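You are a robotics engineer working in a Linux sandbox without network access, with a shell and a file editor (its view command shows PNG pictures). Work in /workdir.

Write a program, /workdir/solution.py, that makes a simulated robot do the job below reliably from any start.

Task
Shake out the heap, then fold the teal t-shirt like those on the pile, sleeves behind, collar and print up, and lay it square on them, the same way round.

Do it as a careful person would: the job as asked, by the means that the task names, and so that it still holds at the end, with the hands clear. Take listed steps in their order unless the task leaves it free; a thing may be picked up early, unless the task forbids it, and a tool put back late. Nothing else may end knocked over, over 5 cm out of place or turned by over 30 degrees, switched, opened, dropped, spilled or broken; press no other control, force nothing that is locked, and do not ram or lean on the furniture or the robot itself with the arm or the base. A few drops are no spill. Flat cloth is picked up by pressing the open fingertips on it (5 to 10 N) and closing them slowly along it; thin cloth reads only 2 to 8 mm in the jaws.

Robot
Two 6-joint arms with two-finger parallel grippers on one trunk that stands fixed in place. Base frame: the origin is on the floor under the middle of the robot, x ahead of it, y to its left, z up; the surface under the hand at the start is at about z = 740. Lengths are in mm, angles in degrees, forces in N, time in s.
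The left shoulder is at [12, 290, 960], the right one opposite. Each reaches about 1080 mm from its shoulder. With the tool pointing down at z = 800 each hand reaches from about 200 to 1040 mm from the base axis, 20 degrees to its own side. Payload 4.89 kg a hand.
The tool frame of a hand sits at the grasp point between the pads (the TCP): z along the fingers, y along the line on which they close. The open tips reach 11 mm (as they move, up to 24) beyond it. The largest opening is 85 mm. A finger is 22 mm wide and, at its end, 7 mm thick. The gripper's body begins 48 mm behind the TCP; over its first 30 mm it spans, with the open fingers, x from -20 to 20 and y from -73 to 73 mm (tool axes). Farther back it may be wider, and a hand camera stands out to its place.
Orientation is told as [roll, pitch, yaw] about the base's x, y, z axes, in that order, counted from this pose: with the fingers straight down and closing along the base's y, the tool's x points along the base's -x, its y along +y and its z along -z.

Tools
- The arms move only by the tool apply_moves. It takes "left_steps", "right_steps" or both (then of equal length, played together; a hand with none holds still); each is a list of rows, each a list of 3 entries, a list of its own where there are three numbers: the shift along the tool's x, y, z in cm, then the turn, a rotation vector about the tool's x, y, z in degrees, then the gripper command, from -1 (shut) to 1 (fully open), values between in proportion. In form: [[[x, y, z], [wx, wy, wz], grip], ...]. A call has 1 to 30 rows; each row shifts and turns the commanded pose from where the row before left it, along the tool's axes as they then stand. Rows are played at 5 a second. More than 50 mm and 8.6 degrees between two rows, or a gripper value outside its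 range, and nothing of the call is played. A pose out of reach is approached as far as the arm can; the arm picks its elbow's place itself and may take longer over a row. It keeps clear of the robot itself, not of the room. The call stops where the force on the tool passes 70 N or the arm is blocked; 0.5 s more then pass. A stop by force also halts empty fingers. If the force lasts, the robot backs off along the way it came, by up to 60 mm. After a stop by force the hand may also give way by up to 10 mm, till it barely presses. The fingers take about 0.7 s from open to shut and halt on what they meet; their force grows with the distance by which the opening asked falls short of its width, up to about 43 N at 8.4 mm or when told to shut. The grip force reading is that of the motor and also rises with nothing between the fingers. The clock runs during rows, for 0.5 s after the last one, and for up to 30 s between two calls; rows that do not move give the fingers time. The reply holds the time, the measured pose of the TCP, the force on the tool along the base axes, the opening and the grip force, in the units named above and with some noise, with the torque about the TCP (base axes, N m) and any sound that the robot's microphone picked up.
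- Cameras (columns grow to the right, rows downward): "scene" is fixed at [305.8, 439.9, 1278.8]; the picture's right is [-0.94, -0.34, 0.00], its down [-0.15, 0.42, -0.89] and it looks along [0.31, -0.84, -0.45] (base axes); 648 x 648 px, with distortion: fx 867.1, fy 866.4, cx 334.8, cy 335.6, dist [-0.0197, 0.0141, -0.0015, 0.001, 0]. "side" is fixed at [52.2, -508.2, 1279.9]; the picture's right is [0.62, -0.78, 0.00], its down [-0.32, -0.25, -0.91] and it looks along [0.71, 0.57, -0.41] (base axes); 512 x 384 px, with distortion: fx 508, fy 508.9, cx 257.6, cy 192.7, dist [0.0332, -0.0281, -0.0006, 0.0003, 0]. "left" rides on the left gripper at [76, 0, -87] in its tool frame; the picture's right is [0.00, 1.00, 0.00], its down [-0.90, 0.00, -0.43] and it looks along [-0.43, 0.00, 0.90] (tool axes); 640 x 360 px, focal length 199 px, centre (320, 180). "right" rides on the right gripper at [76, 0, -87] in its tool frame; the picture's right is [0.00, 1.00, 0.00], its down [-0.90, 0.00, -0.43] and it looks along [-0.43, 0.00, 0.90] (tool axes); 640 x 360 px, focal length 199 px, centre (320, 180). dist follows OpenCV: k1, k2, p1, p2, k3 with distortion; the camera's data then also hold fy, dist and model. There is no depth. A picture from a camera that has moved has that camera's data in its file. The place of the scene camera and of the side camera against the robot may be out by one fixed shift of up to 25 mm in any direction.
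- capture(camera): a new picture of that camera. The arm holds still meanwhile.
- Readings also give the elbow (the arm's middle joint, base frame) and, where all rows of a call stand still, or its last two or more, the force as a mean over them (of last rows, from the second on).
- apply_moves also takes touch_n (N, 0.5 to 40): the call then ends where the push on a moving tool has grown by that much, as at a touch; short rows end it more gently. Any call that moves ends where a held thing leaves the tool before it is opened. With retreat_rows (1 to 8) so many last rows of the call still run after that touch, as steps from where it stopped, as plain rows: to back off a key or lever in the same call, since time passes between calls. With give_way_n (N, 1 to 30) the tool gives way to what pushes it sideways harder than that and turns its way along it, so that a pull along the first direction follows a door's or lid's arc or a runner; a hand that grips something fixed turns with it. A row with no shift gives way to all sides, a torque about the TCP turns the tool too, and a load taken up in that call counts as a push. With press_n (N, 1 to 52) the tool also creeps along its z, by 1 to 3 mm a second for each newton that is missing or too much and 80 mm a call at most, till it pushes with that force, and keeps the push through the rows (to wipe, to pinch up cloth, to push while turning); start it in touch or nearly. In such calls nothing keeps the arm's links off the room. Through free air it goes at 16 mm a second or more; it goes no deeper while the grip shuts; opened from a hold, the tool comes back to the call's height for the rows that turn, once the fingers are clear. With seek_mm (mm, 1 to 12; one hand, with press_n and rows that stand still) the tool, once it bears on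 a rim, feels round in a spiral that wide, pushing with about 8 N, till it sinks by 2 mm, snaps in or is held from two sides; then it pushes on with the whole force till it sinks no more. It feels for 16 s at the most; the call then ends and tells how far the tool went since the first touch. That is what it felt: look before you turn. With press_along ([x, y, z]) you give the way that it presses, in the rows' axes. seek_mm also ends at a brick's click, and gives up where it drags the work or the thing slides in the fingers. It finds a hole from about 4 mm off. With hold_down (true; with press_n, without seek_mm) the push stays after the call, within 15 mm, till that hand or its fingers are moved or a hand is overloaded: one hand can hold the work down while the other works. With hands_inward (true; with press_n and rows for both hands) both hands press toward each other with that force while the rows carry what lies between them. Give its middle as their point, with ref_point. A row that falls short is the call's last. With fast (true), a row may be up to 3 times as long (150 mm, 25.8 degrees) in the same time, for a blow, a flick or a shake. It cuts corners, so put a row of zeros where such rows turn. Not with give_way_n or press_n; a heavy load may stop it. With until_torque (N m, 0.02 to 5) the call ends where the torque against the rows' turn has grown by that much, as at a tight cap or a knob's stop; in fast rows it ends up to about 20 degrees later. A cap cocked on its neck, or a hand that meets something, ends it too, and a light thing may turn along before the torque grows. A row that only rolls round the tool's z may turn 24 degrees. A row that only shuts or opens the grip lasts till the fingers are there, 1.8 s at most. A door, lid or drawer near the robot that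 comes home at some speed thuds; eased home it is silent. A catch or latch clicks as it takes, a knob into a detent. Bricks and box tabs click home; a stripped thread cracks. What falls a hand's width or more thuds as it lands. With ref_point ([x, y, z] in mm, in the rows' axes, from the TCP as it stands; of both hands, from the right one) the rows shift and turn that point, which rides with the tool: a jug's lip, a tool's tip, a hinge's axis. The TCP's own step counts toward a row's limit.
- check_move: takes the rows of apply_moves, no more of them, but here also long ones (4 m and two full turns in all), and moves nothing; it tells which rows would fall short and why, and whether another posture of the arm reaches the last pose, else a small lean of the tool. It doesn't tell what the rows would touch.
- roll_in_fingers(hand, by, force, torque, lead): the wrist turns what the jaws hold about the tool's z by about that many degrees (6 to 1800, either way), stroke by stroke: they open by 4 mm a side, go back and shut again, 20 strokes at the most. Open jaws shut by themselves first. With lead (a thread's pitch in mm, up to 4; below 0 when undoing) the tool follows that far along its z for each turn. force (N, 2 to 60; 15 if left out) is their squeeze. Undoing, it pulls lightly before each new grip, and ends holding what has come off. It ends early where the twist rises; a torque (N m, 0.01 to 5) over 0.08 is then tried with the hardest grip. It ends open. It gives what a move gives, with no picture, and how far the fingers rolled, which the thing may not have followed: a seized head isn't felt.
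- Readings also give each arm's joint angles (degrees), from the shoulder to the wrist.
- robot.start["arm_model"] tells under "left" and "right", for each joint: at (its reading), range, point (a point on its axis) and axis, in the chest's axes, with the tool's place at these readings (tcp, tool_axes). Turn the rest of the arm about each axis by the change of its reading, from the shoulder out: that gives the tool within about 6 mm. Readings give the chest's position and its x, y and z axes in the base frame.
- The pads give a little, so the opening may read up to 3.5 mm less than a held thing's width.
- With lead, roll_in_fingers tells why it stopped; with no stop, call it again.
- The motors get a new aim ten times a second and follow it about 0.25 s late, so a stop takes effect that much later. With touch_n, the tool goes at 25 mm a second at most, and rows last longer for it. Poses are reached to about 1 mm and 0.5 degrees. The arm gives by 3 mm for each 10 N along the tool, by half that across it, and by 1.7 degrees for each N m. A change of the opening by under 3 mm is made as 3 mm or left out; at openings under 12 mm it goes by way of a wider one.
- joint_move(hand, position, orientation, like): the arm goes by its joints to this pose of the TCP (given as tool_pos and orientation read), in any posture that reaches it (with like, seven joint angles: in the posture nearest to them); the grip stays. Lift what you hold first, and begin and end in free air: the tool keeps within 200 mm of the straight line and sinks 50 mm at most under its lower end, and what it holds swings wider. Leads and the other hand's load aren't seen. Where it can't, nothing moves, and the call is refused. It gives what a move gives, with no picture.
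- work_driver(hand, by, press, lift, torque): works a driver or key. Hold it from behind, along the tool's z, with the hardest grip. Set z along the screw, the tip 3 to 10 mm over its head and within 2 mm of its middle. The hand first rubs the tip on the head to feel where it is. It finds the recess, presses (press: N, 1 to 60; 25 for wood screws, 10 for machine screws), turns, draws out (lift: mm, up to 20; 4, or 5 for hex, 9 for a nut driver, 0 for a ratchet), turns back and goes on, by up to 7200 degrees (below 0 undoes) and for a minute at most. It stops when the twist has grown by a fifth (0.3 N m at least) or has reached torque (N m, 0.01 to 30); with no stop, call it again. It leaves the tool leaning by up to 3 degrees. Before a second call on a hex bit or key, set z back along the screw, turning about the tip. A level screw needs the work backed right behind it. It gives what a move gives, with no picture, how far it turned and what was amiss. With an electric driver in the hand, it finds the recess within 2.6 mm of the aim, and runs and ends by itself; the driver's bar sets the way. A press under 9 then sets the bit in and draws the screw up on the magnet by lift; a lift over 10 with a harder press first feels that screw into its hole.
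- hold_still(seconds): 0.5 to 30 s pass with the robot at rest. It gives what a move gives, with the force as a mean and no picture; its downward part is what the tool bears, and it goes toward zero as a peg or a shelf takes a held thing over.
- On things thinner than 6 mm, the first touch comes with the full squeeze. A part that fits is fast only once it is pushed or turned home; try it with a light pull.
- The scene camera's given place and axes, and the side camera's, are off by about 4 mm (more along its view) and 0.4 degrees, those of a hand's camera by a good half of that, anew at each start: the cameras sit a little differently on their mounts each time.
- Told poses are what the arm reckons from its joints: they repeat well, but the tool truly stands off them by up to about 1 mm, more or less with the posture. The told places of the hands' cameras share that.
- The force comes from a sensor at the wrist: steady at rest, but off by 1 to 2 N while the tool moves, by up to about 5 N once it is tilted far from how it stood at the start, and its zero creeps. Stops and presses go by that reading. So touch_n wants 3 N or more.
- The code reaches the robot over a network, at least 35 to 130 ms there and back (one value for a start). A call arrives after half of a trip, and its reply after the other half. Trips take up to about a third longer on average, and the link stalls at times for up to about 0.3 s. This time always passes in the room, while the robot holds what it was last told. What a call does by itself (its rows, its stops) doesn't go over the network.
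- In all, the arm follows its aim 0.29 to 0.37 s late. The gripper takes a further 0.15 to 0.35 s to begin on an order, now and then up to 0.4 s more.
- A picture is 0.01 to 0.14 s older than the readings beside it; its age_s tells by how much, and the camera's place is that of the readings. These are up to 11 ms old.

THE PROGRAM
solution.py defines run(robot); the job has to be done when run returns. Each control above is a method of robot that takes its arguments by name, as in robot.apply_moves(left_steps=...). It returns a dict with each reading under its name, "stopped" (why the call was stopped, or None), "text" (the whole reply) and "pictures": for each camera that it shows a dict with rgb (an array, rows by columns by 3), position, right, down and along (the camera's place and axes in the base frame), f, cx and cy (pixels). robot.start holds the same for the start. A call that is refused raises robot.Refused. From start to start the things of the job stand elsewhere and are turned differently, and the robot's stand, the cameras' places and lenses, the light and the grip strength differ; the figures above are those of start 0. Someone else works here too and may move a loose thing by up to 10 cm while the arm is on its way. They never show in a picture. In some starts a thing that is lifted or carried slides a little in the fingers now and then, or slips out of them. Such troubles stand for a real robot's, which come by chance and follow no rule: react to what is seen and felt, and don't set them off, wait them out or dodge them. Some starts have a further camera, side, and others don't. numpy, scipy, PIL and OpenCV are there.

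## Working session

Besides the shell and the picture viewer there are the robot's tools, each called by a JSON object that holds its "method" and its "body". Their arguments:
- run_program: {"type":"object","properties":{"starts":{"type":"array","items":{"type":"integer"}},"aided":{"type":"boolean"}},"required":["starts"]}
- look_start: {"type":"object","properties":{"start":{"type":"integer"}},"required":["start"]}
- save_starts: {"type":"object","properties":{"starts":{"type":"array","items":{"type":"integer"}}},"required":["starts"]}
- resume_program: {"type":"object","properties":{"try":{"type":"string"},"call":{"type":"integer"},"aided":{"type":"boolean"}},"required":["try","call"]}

Start 0 reads:
t: 0.0
left_tool_pos: [552.0, 96.6, 1065.9]
left_orientation: [0.0, 0.0, 0.0]
left_wrist_force: [0.0, 0.0, 0.0]
left_torque: [0.0, 0.0, 0.0]
left_opening: 85.1
left_finger_force: 0.1
left_joint angles: [20.1, 11.8, 0.0, 88.2, 100.0, 90.0, 20.1]
left_elbow: [138.8, 383.1, 1376.2]
right_tool_pos: [508.7, -334.8, 1065.9]
right_orientation: [0.0, 0.1, 0.0]
right_wrist_force: [0.0, 0.0, 0.0]
right_torque: [0.0, 0.0, 0.0]
right_opening: 85.1
right_finger_force: 0.1
right_joint angles: [-6.3, -6.5, 0.0, 107.4, 100.8, 90.0, -6.3]
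right_elbow: [13.1, -408.1, 1381.8]
chest position: [-0.2, 0.2, 959.8]
chest axes: [[1.0, 0.0, 0.0], [0.0, 1.0, 0.0], [0.0, 0.0, 1.0]]
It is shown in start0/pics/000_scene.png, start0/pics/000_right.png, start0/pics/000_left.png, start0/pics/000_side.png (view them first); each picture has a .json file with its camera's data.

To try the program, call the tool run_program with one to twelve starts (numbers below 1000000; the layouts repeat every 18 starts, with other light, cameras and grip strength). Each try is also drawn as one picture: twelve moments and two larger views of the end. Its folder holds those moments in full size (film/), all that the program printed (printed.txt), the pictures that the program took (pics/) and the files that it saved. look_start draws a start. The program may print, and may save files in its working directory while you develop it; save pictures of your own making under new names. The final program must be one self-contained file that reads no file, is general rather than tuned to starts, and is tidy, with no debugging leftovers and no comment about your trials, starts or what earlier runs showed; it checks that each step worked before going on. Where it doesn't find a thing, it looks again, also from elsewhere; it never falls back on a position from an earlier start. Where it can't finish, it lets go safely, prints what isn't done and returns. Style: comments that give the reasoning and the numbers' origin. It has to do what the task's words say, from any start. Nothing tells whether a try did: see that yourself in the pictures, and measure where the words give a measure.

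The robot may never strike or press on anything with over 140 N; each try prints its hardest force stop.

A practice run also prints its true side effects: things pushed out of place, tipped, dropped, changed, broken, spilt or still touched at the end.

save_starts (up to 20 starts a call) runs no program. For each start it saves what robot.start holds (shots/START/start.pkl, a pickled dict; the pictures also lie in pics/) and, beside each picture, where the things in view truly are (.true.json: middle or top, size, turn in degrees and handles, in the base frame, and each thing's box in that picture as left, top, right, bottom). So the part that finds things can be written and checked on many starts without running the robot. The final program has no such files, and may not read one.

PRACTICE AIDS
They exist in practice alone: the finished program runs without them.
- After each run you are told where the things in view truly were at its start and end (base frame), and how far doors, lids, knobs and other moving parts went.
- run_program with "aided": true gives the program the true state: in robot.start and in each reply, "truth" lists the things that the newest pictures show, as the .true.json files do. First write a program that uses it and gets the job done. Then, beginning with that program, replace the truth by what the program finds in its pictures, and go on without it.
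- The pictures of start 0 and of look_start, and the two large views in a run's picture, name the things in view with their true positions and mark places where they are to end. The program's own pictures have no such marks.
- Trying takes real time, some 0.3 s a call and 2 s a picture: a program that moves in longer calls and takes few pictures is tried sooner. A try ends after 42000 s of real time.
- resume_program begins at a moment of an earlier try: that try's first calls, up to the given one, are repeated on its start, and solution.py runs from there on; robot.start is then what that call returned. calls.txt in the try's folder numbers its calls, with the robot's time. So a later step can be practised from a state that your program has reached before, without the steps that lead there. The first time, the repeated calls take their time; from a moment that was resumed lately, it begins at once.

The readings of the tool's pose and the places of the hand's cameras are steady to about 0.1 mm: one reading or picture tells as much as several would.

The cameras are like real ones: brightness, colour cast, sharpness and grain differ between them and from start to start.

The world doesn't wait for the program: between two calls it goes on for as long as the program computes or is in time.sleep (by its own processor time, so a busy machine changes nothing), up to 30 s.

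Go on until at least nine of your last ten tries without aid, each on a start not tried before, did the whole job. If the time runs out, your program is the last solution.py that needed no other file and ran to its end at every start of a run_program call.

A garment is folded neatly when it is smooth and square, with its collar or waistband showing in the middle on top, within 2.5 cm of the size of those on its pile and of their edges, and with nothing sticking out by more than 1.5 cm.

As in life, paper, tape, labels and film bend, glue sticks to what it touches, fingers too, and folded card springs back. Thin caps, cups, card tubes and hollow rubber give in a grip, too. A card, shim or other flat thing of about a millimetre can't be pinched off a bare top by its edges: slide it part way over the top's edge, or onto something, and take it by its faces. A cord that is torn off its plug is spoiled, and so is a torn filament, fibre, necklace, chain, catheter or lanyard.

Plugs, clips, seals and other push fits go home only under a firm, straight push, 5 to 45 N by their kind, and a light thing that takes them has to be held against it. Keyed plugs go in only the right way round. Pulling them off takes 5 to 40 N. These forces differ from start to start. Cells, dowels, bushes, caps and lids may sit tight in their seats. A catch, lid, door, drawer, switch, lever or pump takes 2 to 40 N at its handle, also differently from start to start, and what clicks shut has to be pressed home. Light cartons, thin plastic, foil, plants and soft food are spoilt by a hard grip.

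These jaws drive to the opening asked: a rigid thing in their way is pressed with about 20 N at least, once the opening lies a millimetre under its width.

```bash
cd /workdir; ls -laR . | head -50; cat start0/pics/*.json; nproc; free -g; python3 -c "import sys; print(sys.version)"; pip list 2>/dev/null
```

```text
.:
total 16
drwxr-xr-x  4 agent agent 4096 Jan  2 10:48 .
drwxr-xr-x 22 root  root  4096 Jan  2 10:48 ..
drwxr-xr-x  2 agent agent 4096 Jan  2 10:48 pics
drwxr-xr-x  3 agent agent 4096 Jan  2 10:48 start0

./pics:
total 8
drwxr-xr-x 2 agent agent 4096 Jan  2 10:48 .
drwxr-xr-x 4 agent agent 4096 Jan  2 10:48 ..

./start0:
total 12
drwxr-xr-x 3 agent agent 4096 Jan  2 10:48 .
drwxr-xr-x 4 agent agent 4096 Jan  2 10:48 ..
drwxr-xr-x 2 agent agent 4096 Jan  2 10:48 pics

./start0/pics:
total 1400
drwxr-xr-x 2 agent agent   4096 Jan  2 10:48 .
drwxr-xr-x 3 agent agent   4096 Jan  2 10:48 ..
-rw-r--r-- 1 agent agent    191 Jan  1  1970 000_left.json
-rw-r--r-- 1 agent agent 279870 Jan  1  1970 000_left.png
-rw-r--r-- 1 agent agent    196 Jan  1  1970 000_right.json
-rw-r--r-- 1 agent agent 275024 Jan  1  1970 000_right.png
-rw-r--r-- 1 agent agent    275 Jan  1  1970 000_scene.json
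-rw-r--r-- 1 agent agent 591088 Jan  1  1970 000_scene.png
-rw-r--r-- 1 agent agent    273 Jan  1  1970 000_side.json
-rw-r--r-- 1 agent agent 252591 Jan  1  1970 000_side.png
{"position": [475.9, 96.4, 1153.4], "right": [0.0006, 1.0, -0.0013], "down": [0.9023, 0.0001, 0.431], "along": [0.431, -0.0015, -0.9023], "f": 198.8, "cx": 320.0, "cy": 180.0, "age_s": 0.052}{"position": [434.6, -334.3, 1151.8], "right": [-0.0002, 1.0, -0.0007], "down": [0.9034, 0.0006, 0.4287], "along": [0.4287, -0.0006, -0.9034], "f": 198.8, "cx": 320.0, "cy": 180.0, "age_s": 0.055}{"position": [305.8, 439.9, 1278.8], "right": [-0.9392, -0.3435, 0.0], "down": [-0.1534, 0.4196, -0.8947], "along": [0.3073, -0.8402, -0.4467], "f": 867.1, "cx": 334.8, "cy": 335.6, "fy": 866.4, "dist": [-0.0197, 0.0141, -0.0015, 0.001, 0], "model": "radial", "age_s": 0.054}{"position": [52.2, -508.2, 1279.9], "right": [0.6233, -0.782, 0.0], "down": [-0.3175, -0.2531, -0.9139], "along": [0.7146, 0.5696, -0.406], "f": 508.0, "cx": 257.6, "cy": 192.7, "fy": 508.9, "dist": [0.0332, -0.0281, -0.0006, 0.0003, 0], "model": "radial", "age_s": 0.049}2
               total        used        free      shared  buff/cache   available
Mem:               3           0           3           0           0           3
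Swap:              0           0           0
3.13.15 (main, Aug  5 2026, 12:25:43) [GCC 15.3.0]
```

View /workdir/start0/pics/000_scene.png

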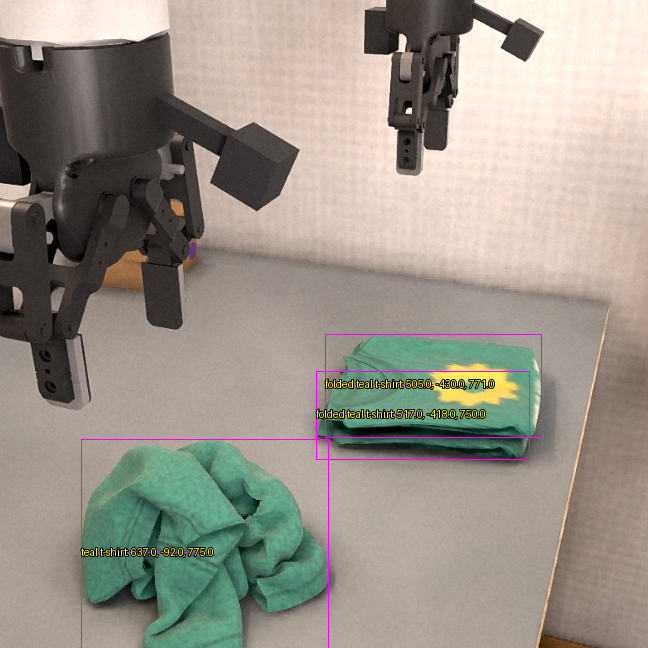

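View /workdir/start0/pics/000_right.png

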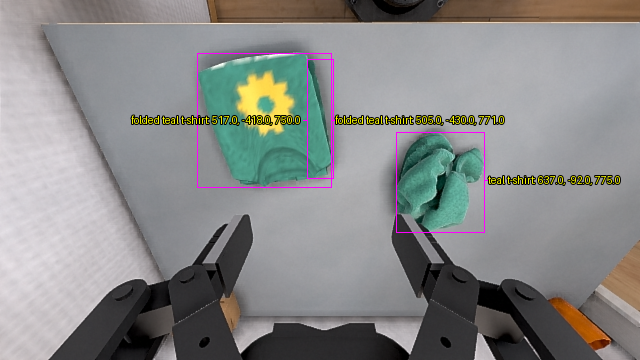

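View /workdir/start0/pics/000_left.png

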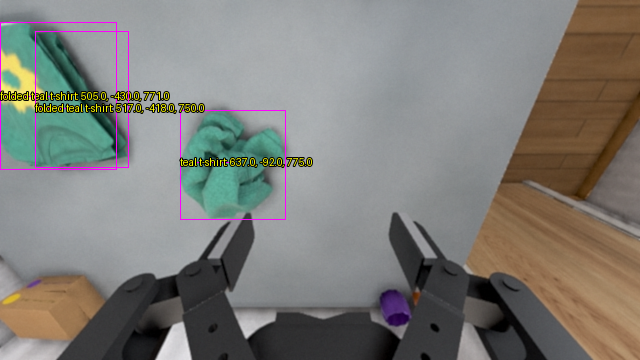

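View /workdir/start0/pics/000_side.png

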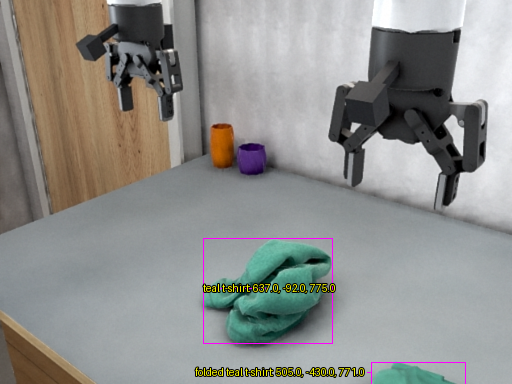

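{"method": "save_starts", "body": {"starts": [0,1,2,3,4,5,6,7,8,9,10,11,12,13,14,15,16,17]}}

```text
shots/0: start.pkl, pics/000_scene.true.json, pics/000_right.true.json, pics/000_left.true.json, pics/000_side.true.json
shots/1: start.pkl, pics/000_scene.true.json, pics/000_right.true.json, pics/000_left.true.json, pics/000_side.true.json
shots/2: start.pkl, pics/000_scene.true.json, pics/000_right.true.json, pics/000_left.true.json, pics/000_side.true.json
shots/3: start.pkl, pics/000_scene.true.json, pics/000_right.true.json, pics/000_left.true.json, pics/000_side.true.json
shots/4: start.pkl, pics/000_scene.true.json, pics/000_right.true.json, pics/000_left.true.json, pics/000_side.true.json
shots/5: start.pkl, pics/000_scene.true.json, pics/000_right.true.json, pics/000_left.true.json, pics/000_side.true.json
shots/6: start.pkl, pics/000_scene.true.json, pics/000_right.true.json, pics/000_left.true.json, pics/000_side.true.json
shots/7: start.pkl, pics/000_scene.true.json, pics/000_right.true.json, pics/000_left.true.json, pics/000_side.true.json
shots/8: start.pkl, pics/000_scene.true.json, pics/000_right.true.json, pics/000_left.true.json, pics/000_side.true.json
shots/9: start.pkl, pics/000_scene.true.json, pics/000_right.true.json, pics/000_left.true.json, pics/000_side.true.json
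shots/10: start.pkl, pics/000_scene.true.json, pics/000_right.true.json, pics/000_left.true.json, pics/000_side.true.json
shots/11: start.pkl, pics/000_scene.true.json, pics/000_right.true.json, pics/000_left.true.json, pics/000_side.true.json
shots/12: start.pkl, pics/000_scene.true.json, pics/000_right.true.json, pics/000_left.true.json, pics/000_side.true.json
shots/13: start.pkl, pics/000_scene.true.json, pics/000_right.true.json, pics/000_left.true.json, pics/000_side.true.json
shots/14: start.pkl, pics/000_scene.true.json, pics/000_right.true.json, pics/000_left.true.json, pics/000_side.true.json
shots/15: start.pkl, pics/000_scene.true.json, pics/000_right.true.json, pics/000_left.true.json, pics/000_side.true.json
shots/16: start.pkl, pics/000_scene.true.json, pics/000_right.true.json, pics/000_left.true.json, pics/000_side.true.json
shots/17: start.pkl, pics/000_scene.true.json, pics/000_right.true.json, pics/000_left.true.json, pics/000_side.true.json
```

```bash
cd /workdir; python3 -c "
import numpy, scipy, cv2, PIL
print(numpy.__version__, scipy.__version__, cv2.__version__, PIL.__version__)
import importlib
for m in ['torch','numba','sklearn','skimage','matplotlib','jax','mujoco','cffi']:
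    try:
        importlib.import_module(m); print(m,'yes')
    except Exception as e: print(m,'no')
"; which gcc cc g++ clang; df -h /workdir; lscpu | head -20
```

```text
2.3.5 1.16.1 4.12.0 12.3.0
torch no
numba no
sklearn no
skimage no
matplotlib no
jax no
mujoco yes
cffi no
Filesystem      Size  Used Avail Use% Mounted on
/dev/vda        252G  1.4G   80G   2% /which: no gcc in (/usr/local/sbin:/usr/local/bin:/usr/sbin:/usr/bin:/sbin:/bin)
which: no cc in (/usr/local/sbin:/usr/local/bin:/usr/sbin:/usr/bin:/sbin:/bin)
which: no g++ in (/usr/local/sbin:/usr/local/bin:/usr/sbin:/usr/bin:/sbin:/bin)
which: no clang in (/usr/local/sbin:/usr/local/bin:/usr/sbin:/usr/bin:/sbin:/bin)
bash: lscpu: command not found
```

```bash
cd /workdir; for i in 0 1 2 3; do for f in shots/$i/pics/*.true.json; do echo $f; cat $f; echo; done; done; python3 -c "
import pickle
d=pickle.load(open('shots/0/start.pkl','rb'))
for k,v in d.items():
    if k=='pictures':
        for c,p in v.items(): print(c,{kk:(vv if kk!='rgb' else vv.shape) for kk,vv in p.items()})
    else: print(k,v)
"
```

```text
shots/0/pics/000_left.true.json
{"time_s": 0.0, "things": [{"name": "teal t-shirt", "centre": [637.0, -92.0, 775.0], "corners": [[520.0, -113.0, 743.0], [720.0, -149.0, 799.0], [726.0, -54.0, 770.0], [571.0, 12.0, 745.0]], "top_z": 842.0, "own_corners": [[684.0, -138.0, 741.0], [620.0, -110.0, 741.0], [603.0, 9.0, 741.0], [662.0, -54.0, 741.0]], "lies_open": 0.17, "neck": [651.0, -69.0, 816.0], "box": [180, 110, 285, 219]}, {"name": "folded teal t-shirt", "centre": [505.0, -430.0, 771.0], "size": [215.0, 244.0, 21.0], "yaw": -80.0, "tilt": 0, "foot_top_z": [761.0, 781.0], "box": [0, 22, 116, 169]}, {"name": "folded teal t-shirt", "centre": [517.0, -418.0, 750.0], "size": [215.0, 244.0, 21.0], "yaw":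 -83.0, "tilt": 0, "foot_top_z": [738.0, 762.0], "box": [35, 31, 128, 167]}]}
shots/0/pics/000_right.true.json
{"time_s": 0.0, "things": [{"name": "teal t-shirt", "centre": [637.0, -92.0, 775.0], "corners": [[520.0, -113.0, 743.0], [720.0, -149.0, 799.0], [726.0, -54.0, 770.0], [571.0, 12.0, 745.0]], "top_z": 842.0, "own_corners": [[684.0, -138.0, 741.0], [620.0, -110.0, 741.0], [603.0, 9.0, 741.0], [662.0, -54.0, 741.0]], "lies_open": 0.17, "neck": [651.0, -69.0, 816.0], "box": [396, 132, 484, 232]}, {"name": "folded teal t-shirt", "centre": [505.0, -430.0, 771.0], "size": [215.0, 244.0, 21.0], "yaw": -80.0, "tilt": 0, "foot_top_z": [761.0, 781.0], "box": [197, 53, 331, 187]}, {"name": "folded teal t-shirt", "centre": [517.0, -418.0, 750.0], "size": [215.0, 244.0, 21.0], "yaw": -83.0, "tilt": 0, "foot_top_z": [738.0, 762.0], "box": [307, 59, 333, 178]}]}
shots/0/pics/000_scene.true.json
{"time_s": 0.0, "things": [{"name": "teal t-shirt", "centre": [637.0, -92.0, 775.0], "corners": [[520.0, -113.0, 743.0], [720.0, -149.0, 799.0], [726.0, -54.0, 770.0], [571.0, 12.0, 745.0]], "top_z": 842.0, "own_corners": [[684.0, -138.0, 741.0], [620.0, -110.0, 741.0], [603.0, 9.0, 741.0], [662.0, -54.0, 741.0]], "lies_open": 0.17, "neck": [651.0, -69.0, 816.0], "box": [81, 439, 328, 668]}, {"name": "folded teal t-shirt", "centre": [505.0, -430.0, 771.0], "size": [215.0, 244.0, 21.0], "yaw": -80.0, "tilt": 0, "foot_top_z": [761.0, 781.0], "box": [325, 334, 541, 437]}, {"name": "folded teal t-shirt", "centre": [517.0, -418.0, 750.0], "size": [215.0, 244.0, 21.0], "yaw": -83.0, "tilt": 0, "foot_top_z": [738.0, 762.0], "box": [316, 371, 529, 459]}]}
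shots/0/pics/000_side.true.json
{"time_s": 0.0, "things": [{"name": "teal t-shirt", "centre": [637.0, -92.0, 775.0], "corners": [[520.0, -113.0, 743.0], [720.0, -149.0, 799.0], [726.0, -54.0, 770.0], [571.0, 12.0, 745.0]], "top_z": 842.0, "own_corners": [[684.0, -138.0, 741.0], [620.0, -110.0, 741.0], [603.0, 9.0, 741.0], [662.0, -54.0, 741.0]], "lies_open": 0.17, "neck": [651.0, -69.0, 816.0], "box": [203, 238, 332, 343]}, {"name": "folded teal t-shirt", "centre": [505.0, -430.0, 771.0], "size": [215.0, 244.0, 21.0], "yaw": -80.0, "tilt": 0, "foot_top_z": [761.0, 781.0], "box": [371, 362, 465, 387]}, {"name": "folded teal t-shirt", "centre": [517.0, -418.0, 750.0], "size": [215.0, 244.0, 21.0], "yaw": -83.0, "tilt": 0, "foot_top_z": [738.0, 762.0]}]}
shots/1/pics/000_left.true.json
{"time_s": 0.0, "things": [{"name": "teal t-shirt", "centre": [505.0, 48.0, 775.0], "corners": [[398.0, 100.0, 743.0], [539.0, -46.0, 800.0], [600.0, 27.0, 771.0], [512.0, 172.0, 745.0]], "top_z": 843.0, "own_corners": [[516.0, -16.0, 741.0], [481.0, 44.0, 741.0], [536.0, 150.0, 741.0], [547.0, 64.0, 741.0]], "lies_open": 0.17, "neck": [529.0, 60.0, 816.0], "box": [40, 80, 208, 201]}, {"name": "folded teal t-shirt", "centre": [428.0, -237.0, 771.0], "size": [215.0, 244.0, 21.0], "yaw": -68.0, "tilt": 0, "foot_top_z": [761.0, 781.0], "box": [0, 109, 38, 166]}, {"name": "folded teal t-shirt", "centre": [437.0, -227.0, 750.0], "size": [215.0, 244.0, 21.0], "yaw": -71.0, "tilt": 0, "foot_top_z": [738.0, 762.0], "box": [0, 90, 48, 174]}]}
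shots/1/pics/000_right.true.json
{"time_s": 0.0, "things": [{"name": "teal t-shirt", "centre": [505.0, 48.0, 775.0], "corners": [[398.0, 100.0, 743.0], [539.0, -46.0, 800.0], [600.0, 27.0, 771.0], [512.0, 172.0, 745.0]], "top_z": 843.0, "own_corners": [[516.0, -16.0, 741.0], [481.0, 44.0, 741.0], [536.0, 150.0, 741.0], [547.0, 64.0, 741.0]], "lies_open": 0.17, "neck": [529.0, 60.0, 816.0], "box": [347, 38, 450, 148]}, {"name": "folded teal t-shirt", "centre": [428.0, -237.0, 771.0], "size": [215.0, 244.0, 21.0], "yaw": -68.0, "tilt": 0, "foot_top_z": [761.0, 781.0], "box": [164, 0, 316, 130]}, {"name": "folded teal t-shirt", "centre": [437.0, -227.0, 750.0], "size": [215.0, 244.0, 21.0], "yaw": -71.0, "tilt": 0, "foot_top_z": [738.0, 762.0], "box": [249, 0, 319, 127]}]}
shots/1/pics/000_scene.true.json
{"time_s": 0.0, "things": [{"name": "teal t-shirt", "centre": [505.0, 48.0, 775.0], "corners": [[398.0, 100.0, 743.0], [539.0, -46.0, 800.0], [600.0, 27.0, 771.0], [512.0, 172.0, 745.0]], "top_z": 843.0, "own_corners": [[516.0, -16.0, 741.0], [481.0, 44.0, 741.0], [536.0, 150.0, 741.0], [547.0, 64.0, 741.0]], "lies_open": 0.17, "neck": [529.0, 60.0, 816.0], "box": [203, 430, 410, 633]}, {"name": "folded teal t-shirt", "centre": [428.0, -237.0, 771.0], "size": [215.0, 244.0, 21.0], "yaw": -68.0, "tilt": 0, "foot_top_z": [761.0, 781.0], "box": [-1, 541, 147, 671]}, {"name": "folded teal t-shirt", "centre": [437.0, -227.0, 750.0], "size": [215.0, 244.0, 21.0], "yaw": -71.0, "tilt": 0, "foot_top_z": [738.0, 762.0], "box": [30, 542, 160, 671]}]}
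shots/1/pics/000_side.true.json
{"time_s": 0.0, "things": [{"name": "teal t-shirt", "centre": [505.0, 48.0, 775.0], "corners": [[398.0, 100.0, 743.0], [539.0, -46.0, 800.0], [600.0, 27.0, 771.0], [512.0, 172.0, 745.0]], "top_z": 843.0, "own_corners": [[516.0, -16.0, 741.0], [481.0, 44.0, 741.0], [536.0, 150.0, 741.0], [547.0, 64.0, 741.0]], "lies_open": 0.17, "neck": [529.0, 60.0, 816.0], "box": [132, 198, 260, 313]}, {"name": "folded teal t-shirt", "centre": [428.0, -237.0, 771.0], "size": [215.0, 244.0, 21.0], "yaw": -68.0, "tilt": 0, "foot_top_z": [761.0, 781.0], "box": [94, 90, 227, 189]}, {"name": "folded teal t-shirt", "centre": [437.0, -227.0, 750.0], "size": [215.0, 244.0, 21.0], "yaw": -71.0, "tilt": 0, "foot_top_z": [738.0, 762.0], "box": [97, 131, 229, 200]}]}
shots/2/pics/000_left.true.json
{"time_s": 0.0, "things": [{"name": "teal t-shirt", "centre": [544.0, -22.0, 775.0], "corners": [[426.0, -8.0, 743.0], [597.0, -102.0, 799.0], [641.0, -11.0, 771.0], [510.0, 97.0, 745.0]], "top_z": 843.0, "own_corners": [[576.0, -79.0, 741.0], [523.0, -34.0, 741.0], [541.0, 84.0, 741.0], [579.0, 7.0, 741.0]], "lies_open": 0.17, "neck": [564.0, -3.0, 816.0], "box": [179, 54, 305, 182]}, {"name": "folded teal t-shirt", "centre": [474.0, -446.0, 771.0], "size": [215.0, 244.0, 21.0], "yaw": -76.0, "tilt": 0, "foot_top_z": [761.0, 781.0], "box": [0, 41, 75, 157]}, {"name": "folded teal t-shirt", "centre": [484.0, -433.0, 750.0], "size": [215.0, 244.0, 21.0], "yaw": -79.0, "tilt": 0, "foot_top_z": [738.0, 762.0], "box": [0, 11, 91, 155]}]}
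shots/2/pics/000_right.true.json
{"time_s": 0.0, "things": [{"name": "teal t-shirt", "centre": [544.0, -22.0, 775.0], "corners": [[426.0, -8.0, 743.0], [597.0, -102.0, 799.0], [641.0, -11.0, 771.0], [510.0, 97.0, 745.0]], "top_z": 843.0, "own_corners": [[576.0, -79.0, 741.0], [523.0, -34.0, 741.0], [541.0, 84.0, 741.0], [579.0, 7.0, 741.0]], "lies_open": 0.17, "neck": [564.0, -3.0, 816.0], "box": [440, 38, 550, 163]}, {"name": "folded teal t-shirt", "centre": [474.0, -446.0, 771.0], "size": [215.0, 244.0, 21.0], "yaw": -76.0, "tilt": 0, "foot_top_z": [761.0, 781.0], "box": [183, 0, 333, 140]}, {"name": "folded teal t-shirt", "centre": [484.0, -433.0, 750.0], "size": [215.0, 244.0, 21.0], "yaw": -79.0, "tilt": 0, "foot_top_z": [738.0, 762.0], "box": [266, 0, 335, 139]}]}
shots/2/pics/000_scene.true.json
{"time_s": 0.0, "things": [{"name": "teal t-shirt", "centre": [544.0, -22.0, 775.0], "corners": [[426.0, -8.0, 743.0], [597.0, -102.0, 799.0], [641.0, -11.0, 771.0], [510.0, 97.0, 745.0]], "top_z": 843.0, "own_corners": [[576.0, -79.0, 741.0], [523.0, -34.0, 741.0], [541.0, 84.0, 741.0], [579.0, 7.0, 741.0]], "lies_open": 0.17, "neck": [564.0, -3.0, 816.0], "box": [265, 477, 509, 671]}, {"name": "folded teal t-shirt", "centre": [474.0, -446.0, 771.0], "size": [215.0, 244.0, 21.0], "yaw": -76.0, "tilt": 0, "foot_top_z": [761.0, 781.0], "box": [140, 194, 373, 361]}, {"name": "folded teal t-shirt", "centre": [484.0, -433.0, 750.0], "size": [215.0, 244.0, 21.0], "yaw": -79.0, "tilt": 0, "foot_top_z": [738.0, 762.0], "box": [143, 276, 372, 379]}]}
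shots/2/pics/000_side.true.json
{"time_s": 0.0, "things": [{"name": "teal t-shirt", "centre": [544.0, -22.0, 775.0], "corners": [[426.0, -8.0, 743.0], [597.0, -102.0, 799.0], [641.0, -11.0, 771.0], [510.0, 97.0, 745.0]], "top_z": 843.0, "own_corners": [[576.0, -79.0, 741.0], [523.0, -34.0, 741.0], [541.0, 84.0, 741.0], [579.0, 7.0, 741.0]], "lies_open": 0.17, "neck": [564.0, -3.0, 816.0], "box": [199, 161, 318, 239]}, {"name": "folded teal t-shirt", "centre": [474.0, -446.0, 771.0], "size": [215.0, 244.0, 21.0], "yaw": -76.0, "tilt": 0, "foot_top_z": [761.0, 781.0], "box": [281, 335, 409, 386]}, {"name": "folded teal t-shirt", "centre": [484.0, -433.0, 750.0], "size": [215.0, 244.0, 21.0], "yaw": -79.0, "tilt": 0, "foot_top_z": [738.0, 762.0]}]}
shots/3/pics/000_left.true.json
{"time_s": 0.0, "things": [{"name": "teal t-shirt", "centre": [527.0, -72.0, 775.0], "corners": [[408.0, -71.0, 743.0], [588.0, -144.0, 799.0], [621.0, -49.0, 771.0], [487.0, 45.0, 743.0]], "top_z": 843.0, "own_corners": [[565.0, -124.0, 741.0], [507.0, -86.0, 741.0], [512.0, 34.0, 741.0], [558.0, -39.0, 741.0]], "lies_open": 0.17, "neck": [544.0, -51.0, 816.0], "box": [124, 43, 264, 181]}, {"name": "folded teal t-shirt", "centre": [457.0, -426.0, 771.0], "size": [215.0, 244.0, 21.0], "yaw": -107.0, "tilt": 0, "foot_top_z": [761.0, 781.0], "box": [0, 19, 50, 158]}, {"name": "folded teal t-shirt", "centre": [467.0, -426.0, 750.0], "size": [215.0, 244.0, 21.0], "yaw": -110.0, "tilt": 0, "foot_top_z": [738.0, 762.0], "box": [0, 17, 65, 159]}, {"name": "yellow filament refill", "centre": [953.0, -625.0, 815.0], "size": [140.0, 135.0, 50.0], "yaw": -95.0, "tilt": 0, "foot_top_z": [790.0, 840.0], "box": [0, 277, 60, 333]}]}
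shots/3/pics/000_right.true.json
{"time_s": 0.0, "things": [{"name": "teal t-shirt", "centre": [527.0, -72.0, 775.0], "corners": [[408.0, -71.0, 743.0], [588.0, -144.0, 799.0], [621.0, -49.0, 771.0], [487.0, 45.0, 743.0]], "top_z": 843.0, "own_corners": [[565.0, -124.0, 741.0], [507.0, -86.0, 741.0], [512.0, 34.0, 741.0], [558.0, -39.0, 741.0]], "lies_open": 0.17, "neck": [544.0, -51.0, 816.0], "box": [486, 0, 628, 107]}, {"name": "folded teal t-shirt", "centre": [457.0, -426.0, 771.0], "size": [215.0, 244.0, 21.0], "yaw": -107.0, "tilt": 0, "foot_top_z": [761.0, 781.0], "box": [249, 0, 395, 83]}, {"name": "folded teal t-shirt", "centre": [467.0, -426.0, 750.0], "size": [215.0, 244.0, 21.0], "yaw": -110.0, "tilt": 0, "foot_top_z": [738.0, 762.0], "box": [261, 0, 397, 89]}, {"name": "yellow filament refill", "centre": [953.0, -625.0, 815.0], "size": [140.0, 135.0, 50.0], "yaw": -95.0, "tilt": 0, "foot_top_z": [790.0, 840.0], "box": [199, 224, 273, 287]}]}
shots/3/pics/000_scene.true.json
{"time_s": 0.0, "things": [{"name": "teal t-shirt", "centre": [527.0, -72.0, 775.0], "corners": [[408.0, -71.0, 743.0], [588.0, -144.0, 799.0], [621.0, -49.0, 771.0], [487.0, 45.0, 743.0]], "top_z": 843.0, "own_corners": [[565.0, -124.0, 741.0], [507.0, -86.0, 741.0], [512.0, 34.0, 741.0], [558.0, -39.0, 741.0]], "lies_open": 0.17, "neck": [544.0, -51.0, 816.0], "box": [230, 407, 413, 620]}, {"name": "folded teal t-shirt", "centre": [457.0, -426.0, 771.0], "size": [215.0, 244.0, 21.0], "yaw": -107.0, "tilt": 0, "foot_top_z": [761.0, 781.0], "box": [454, 294, 672, 455]}, {"name": "folded teal t-shirt", "centre": [467.0, -426.0, 750.0], "size": [215.0, 244.0, 21.0], "yaw": -110.0, "tilt": 0, "foot_top_z": [738.0, 762.0], "box": [448, 339, 672, 464]}, {"name": "yellow filament refill", "centre":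 [953.0, -625.0, 815.0], "size": [140.0, 135.0, 50.0], "yaw": -95.0, "tilt": 0, "foot_top_z": [790.0, 840.0], "box": [320, 83, 443, 173]}]}
shots/3/pics/000_side.true.json
{"time_s": 0.0, "things": [{"name": "teal t-shirt", "centre": [527.0, -72.0, 775.0], "corners": [[408.0, -71.0, 743.0], [588.0, -144.0, 799.0], [621.0, -49.0, 771.0], [487.0, 45.0, 743.0]], "top_z": 843.0, "own_corners": [[565.0, -124.0, 741.0], [507.0, -86.0, 741.0], [512.0, 34.0, 741.0], [558.0, -39.0, 741.0]], "lies_open": 0.17, "neck": [544.0, -51.0, 816.0], "box": [110, 252, 254, 367]}, {"name": "folded teal t-shirt", "centre": [457.0, -426.0, 771.0], "size": [215.0, 244.0, 21.0], "yaw": -107.0, "tilt": 0, "foot_top_z": [761.0, 781.0], "box": [47, 150, 172, 231]}, {"name": "folded teal t-shirt", "centre": [467.0, -426.0, 750.0], "size": [215.0, 244.0, 21.0], "yaw": -110.0, "tilt": 0, "foot_top_z": [738.0, 762.0], "box": [48, 196, 170, 242]}, {"name": "yellow filament refill", "centre": [953.0, -625.0, 815.0], "size": [140.0, 135.0, 50.0], "yaw": -95.0, "tilt": 0, "foot_top_z": [790.0, 840.0]}]}
stopped None
text t: 0.0
left_tool_pos: [552.0, 96.6, 1065.9]
left_orientation: [0.0, 0.0, 0.0]
left_wrist_force: [0.0, 0.0, 0.0]
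left_torque: [0.0, 0.0, 0.0]
left_opening: 85.1
left_finger_force: 0.1
left_joint angles: [20.1, 11.8, 0.0, 88.2, 100.0, 90.0, 20.1]
left_elbow: [138.8, 383.1, 1376.2]
right_tool_pos: [508.7, -334.8, 1065.9]
right_orientation: [0.0, 0.1, 0.0]
right_wrist_force: [0.0, 0.0, 0.0]
right_torque: [0.0, 0.0, 0.0]
right_opening: 85.1
right_finger_force: 0.1
right_joint angles: [-6.3, -6.5, 0.0, 107.4, 100.8, 90.0, -6.3]
right_elbow: [13.1, -408.1, 1381.8]
chest position: [-0.2, 0.2, 959.8]
chest axes: [[1.0, 0.0, 0.0], [0.0, 1.0, 0.0], [0.0, 0.0, 1.0]]
t 0.0
left_tool_pos [552.0, 96.6, 1065.9]
left_orientation [0.0, 0.0, 0.0]
left_wrist_force [0.0, 0.0, 0.0]
left_torque [0.0, 0.0, 0.0]
left_opening 85.1
left_finger_force 0.1
left_joint angles [20.1, 11.8, 0.0, 88.2, 100.0, 90.0, 20.1]
left_elbow [138.8, 383.1, 1376.2]
right_tool_pos [508.7, -334.8, 1065.9]
right_orientation [0.0, 0.1, 0.0]
right_wrist_force [0.0, 0.0, 0.0]
right_torque [0.0, 0.0, 0.0]
right_opening 85.1
right_finger_force 0.1
right_joint angles [-6.3, -6.5, 0.0, 107.4, 100.8, 90.0, -6.3]
right_elbow [13.1, -408.1, 1381.8]
chest position [-0.2, 0.2, 959.8]
chest axes [[1.0, 0.0, 0.0], [0.0, 1.0, 0.0], [0.0, 0.0, 1.0]]
scene {'position': array([ 305.8,  439.9, 1278.8]), 'right': array([-0.9392, -0.3435,  0.    ]), 'down': array([-0.1534,  0.4196, -0.8947]), 'along': array([ 0.3073, -0.8402, -0.4467]), 'f': 867.1, 'cx': 334.8, 'cy': 335.6, 'fy': 866.4, 'dist': array([-0.0197,  0.0141, -0.0015,  0.001 ,  0.    ]), 'model': 'radial', 'age_s': 0.054, 'rgb': (648, 648, 3)}
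right {'position': array([ 434.6, -334.3, 1151.8]), 'right': array([-2.e-04,  1.e+00, -7.e-04]), 'down': array([9.034e-01, 6.000e-04, 4.287e-01]), 'along': array([ 4.287e-01, -6.000e-04, -9.034e-01]), 'f': 198.8, 'cx': 320.0, 'cy': 180.0, 'age_s': 0.055, 'rgb': (360, 640, 3)}
left {'position': array([ 475.9,   96.4, 1153.4]), 'right': array([ 6.0e-04,  1.0e+00, -1.3e-03]), 'down': array([9.023e-01, 1.000e-04, 4.310e-01]), 'along': array([ 0.431 , -0.0015, -0.9023]), 'f': 198.8, 'cx': 320.0, 'cy': 180.0, 'age_s': 0.052, 'rgb': (360, 640, 3)}
side {'position': array([  52.2, -508.2, 1279.9]), 'right': array([ 0.6233, -0.782 ,  0.    ]), 'down': array([-0.3175, -0.2531, -0.9139]), 'along': array([ 0.7146,  0.5696, -0.406 ]), 'f': 508.0, 'cx': 257.6, 'cy': 192.7, 'fy': 508.9, 'dist': array([ 0.0332, -0.0281, -0.0006,  0.0003,  0.    ]), 'model': 'radial', 'age_s': 0.049, 'rgb': (384, 512, 3)}
arm_model {'left': {'at': [20.15, 11.8, 0.0, 88.17, 100.02, 89.98, 20.13], 'range': [[-170.0, 170.0], [-95.0, 112.0], [0.0, 0.0], [2.0, 164.0], [-66.0, 273.0], [-170.0, 170.0], [-175.0, 175.0]], 'point': [[60.0, 420.0, 0.0], [12.5, 290.4, 0.0], [12.5, 290.4, 0.0], [139.2, 383.5, 416.0], [501.6, 250.5, 348.1], [457.9, 131.3, 348.1], [551.8, 96.8, 248.2]], 'axis': [[0.0, 0.0, -1.0], [0.3444, 0.9388, 0.0], [0.0, 0.0, 0.0], [0.3444, 0.9388, 0.0], [-0.3444, -0.9388, 0.0], [0.9388, -0.3444, 0.0008], [-0.0006, 0.0005, 1.0]], 'slides': [False, False, False, False, False, False, False], 'tcp': [551.9, 96.7, 106.1], 'tool_axes': [[-1.0, 0.0004, -0.0006], [0.0004, 1.0, -0.0005], [0.0006, -0.0005, -1.0]]}, 'right': {'at': [-6.27, -6.46, 0.0, 107.36, 100.81, 90.02, -6.3], 'range': [[-170.0, 170.0], [-95.0, 112.0], [0.0, 0.0], [2.0, 164.0], [-66.0, 273.0], [-170.0, 170.0], [-175.0, 175.0]], 'point':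 [[60.0, -420.0, 0.0], [75.1, -282.8, 0.0], [75.1, -282.8, 0.0], [13.3, -407.8, 422.3], [395.9, -449.9, 348.2], [409.8, -323.6, 348.2], [509.0, -334.6, 248.0]], 'axis': [[0.0, 0.0, 1.0], [0.1093, 0.994, 0.0], [0.0, 0.0, 0.0], [0.1093, 0.994, 0.0], [-0.1093, -0.994, 0.0], [-0.994, 0.1093, 0.0017], [-0.0017, -0.0002, -1.0]], 'slides': [False, False, False, False, False, False, False], 'tcp': [508.7, -334.6, 105.9], 'tool_axes': [[-1.0, -0.0005, 0.0017], [-0.0005, 1.0, -0.0002], [-0.0017, -0.0002, -1.0]]}}
```

```bash
cd /workdir; mkdir -p dev view; cat > dev/mont.py <<'E'
import pickle, numpy as np, cv2
for part in range(3):
    rows=[]
    for s in range(part*6,part*6+6):
        d=pickle.load(open(f'shots/{s}/start.pkl','rb'))
        ims=[]
        for c in ['right','left','scene','side']:
            if c in d['pictures']:
                im=d['pictures'][c]['rgb']
                im=cv2.resize(im,(int(im.shape[1]*270/im.shape[0]),270),interpolation=cv2.INTER_AREA)
            else: im=np.zeros((270,360,3),np.uint8)
            ims.append(im)
        r=np.hstack(ims); r=np.pad(r,((0,0),(0,max(0,1800-r.shape[1])),(0,0)))[:,:1800].copy()
        cv2.putText(r,str(s),(5,25),0,1,(255,0,0),2)
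        rows.append(r)
    cv2.imwrite(f'view/starts{part}.png',np.vstack(rows)[...,::-1])
E
python3 dev/mont.py
```

```text
(no output)
```

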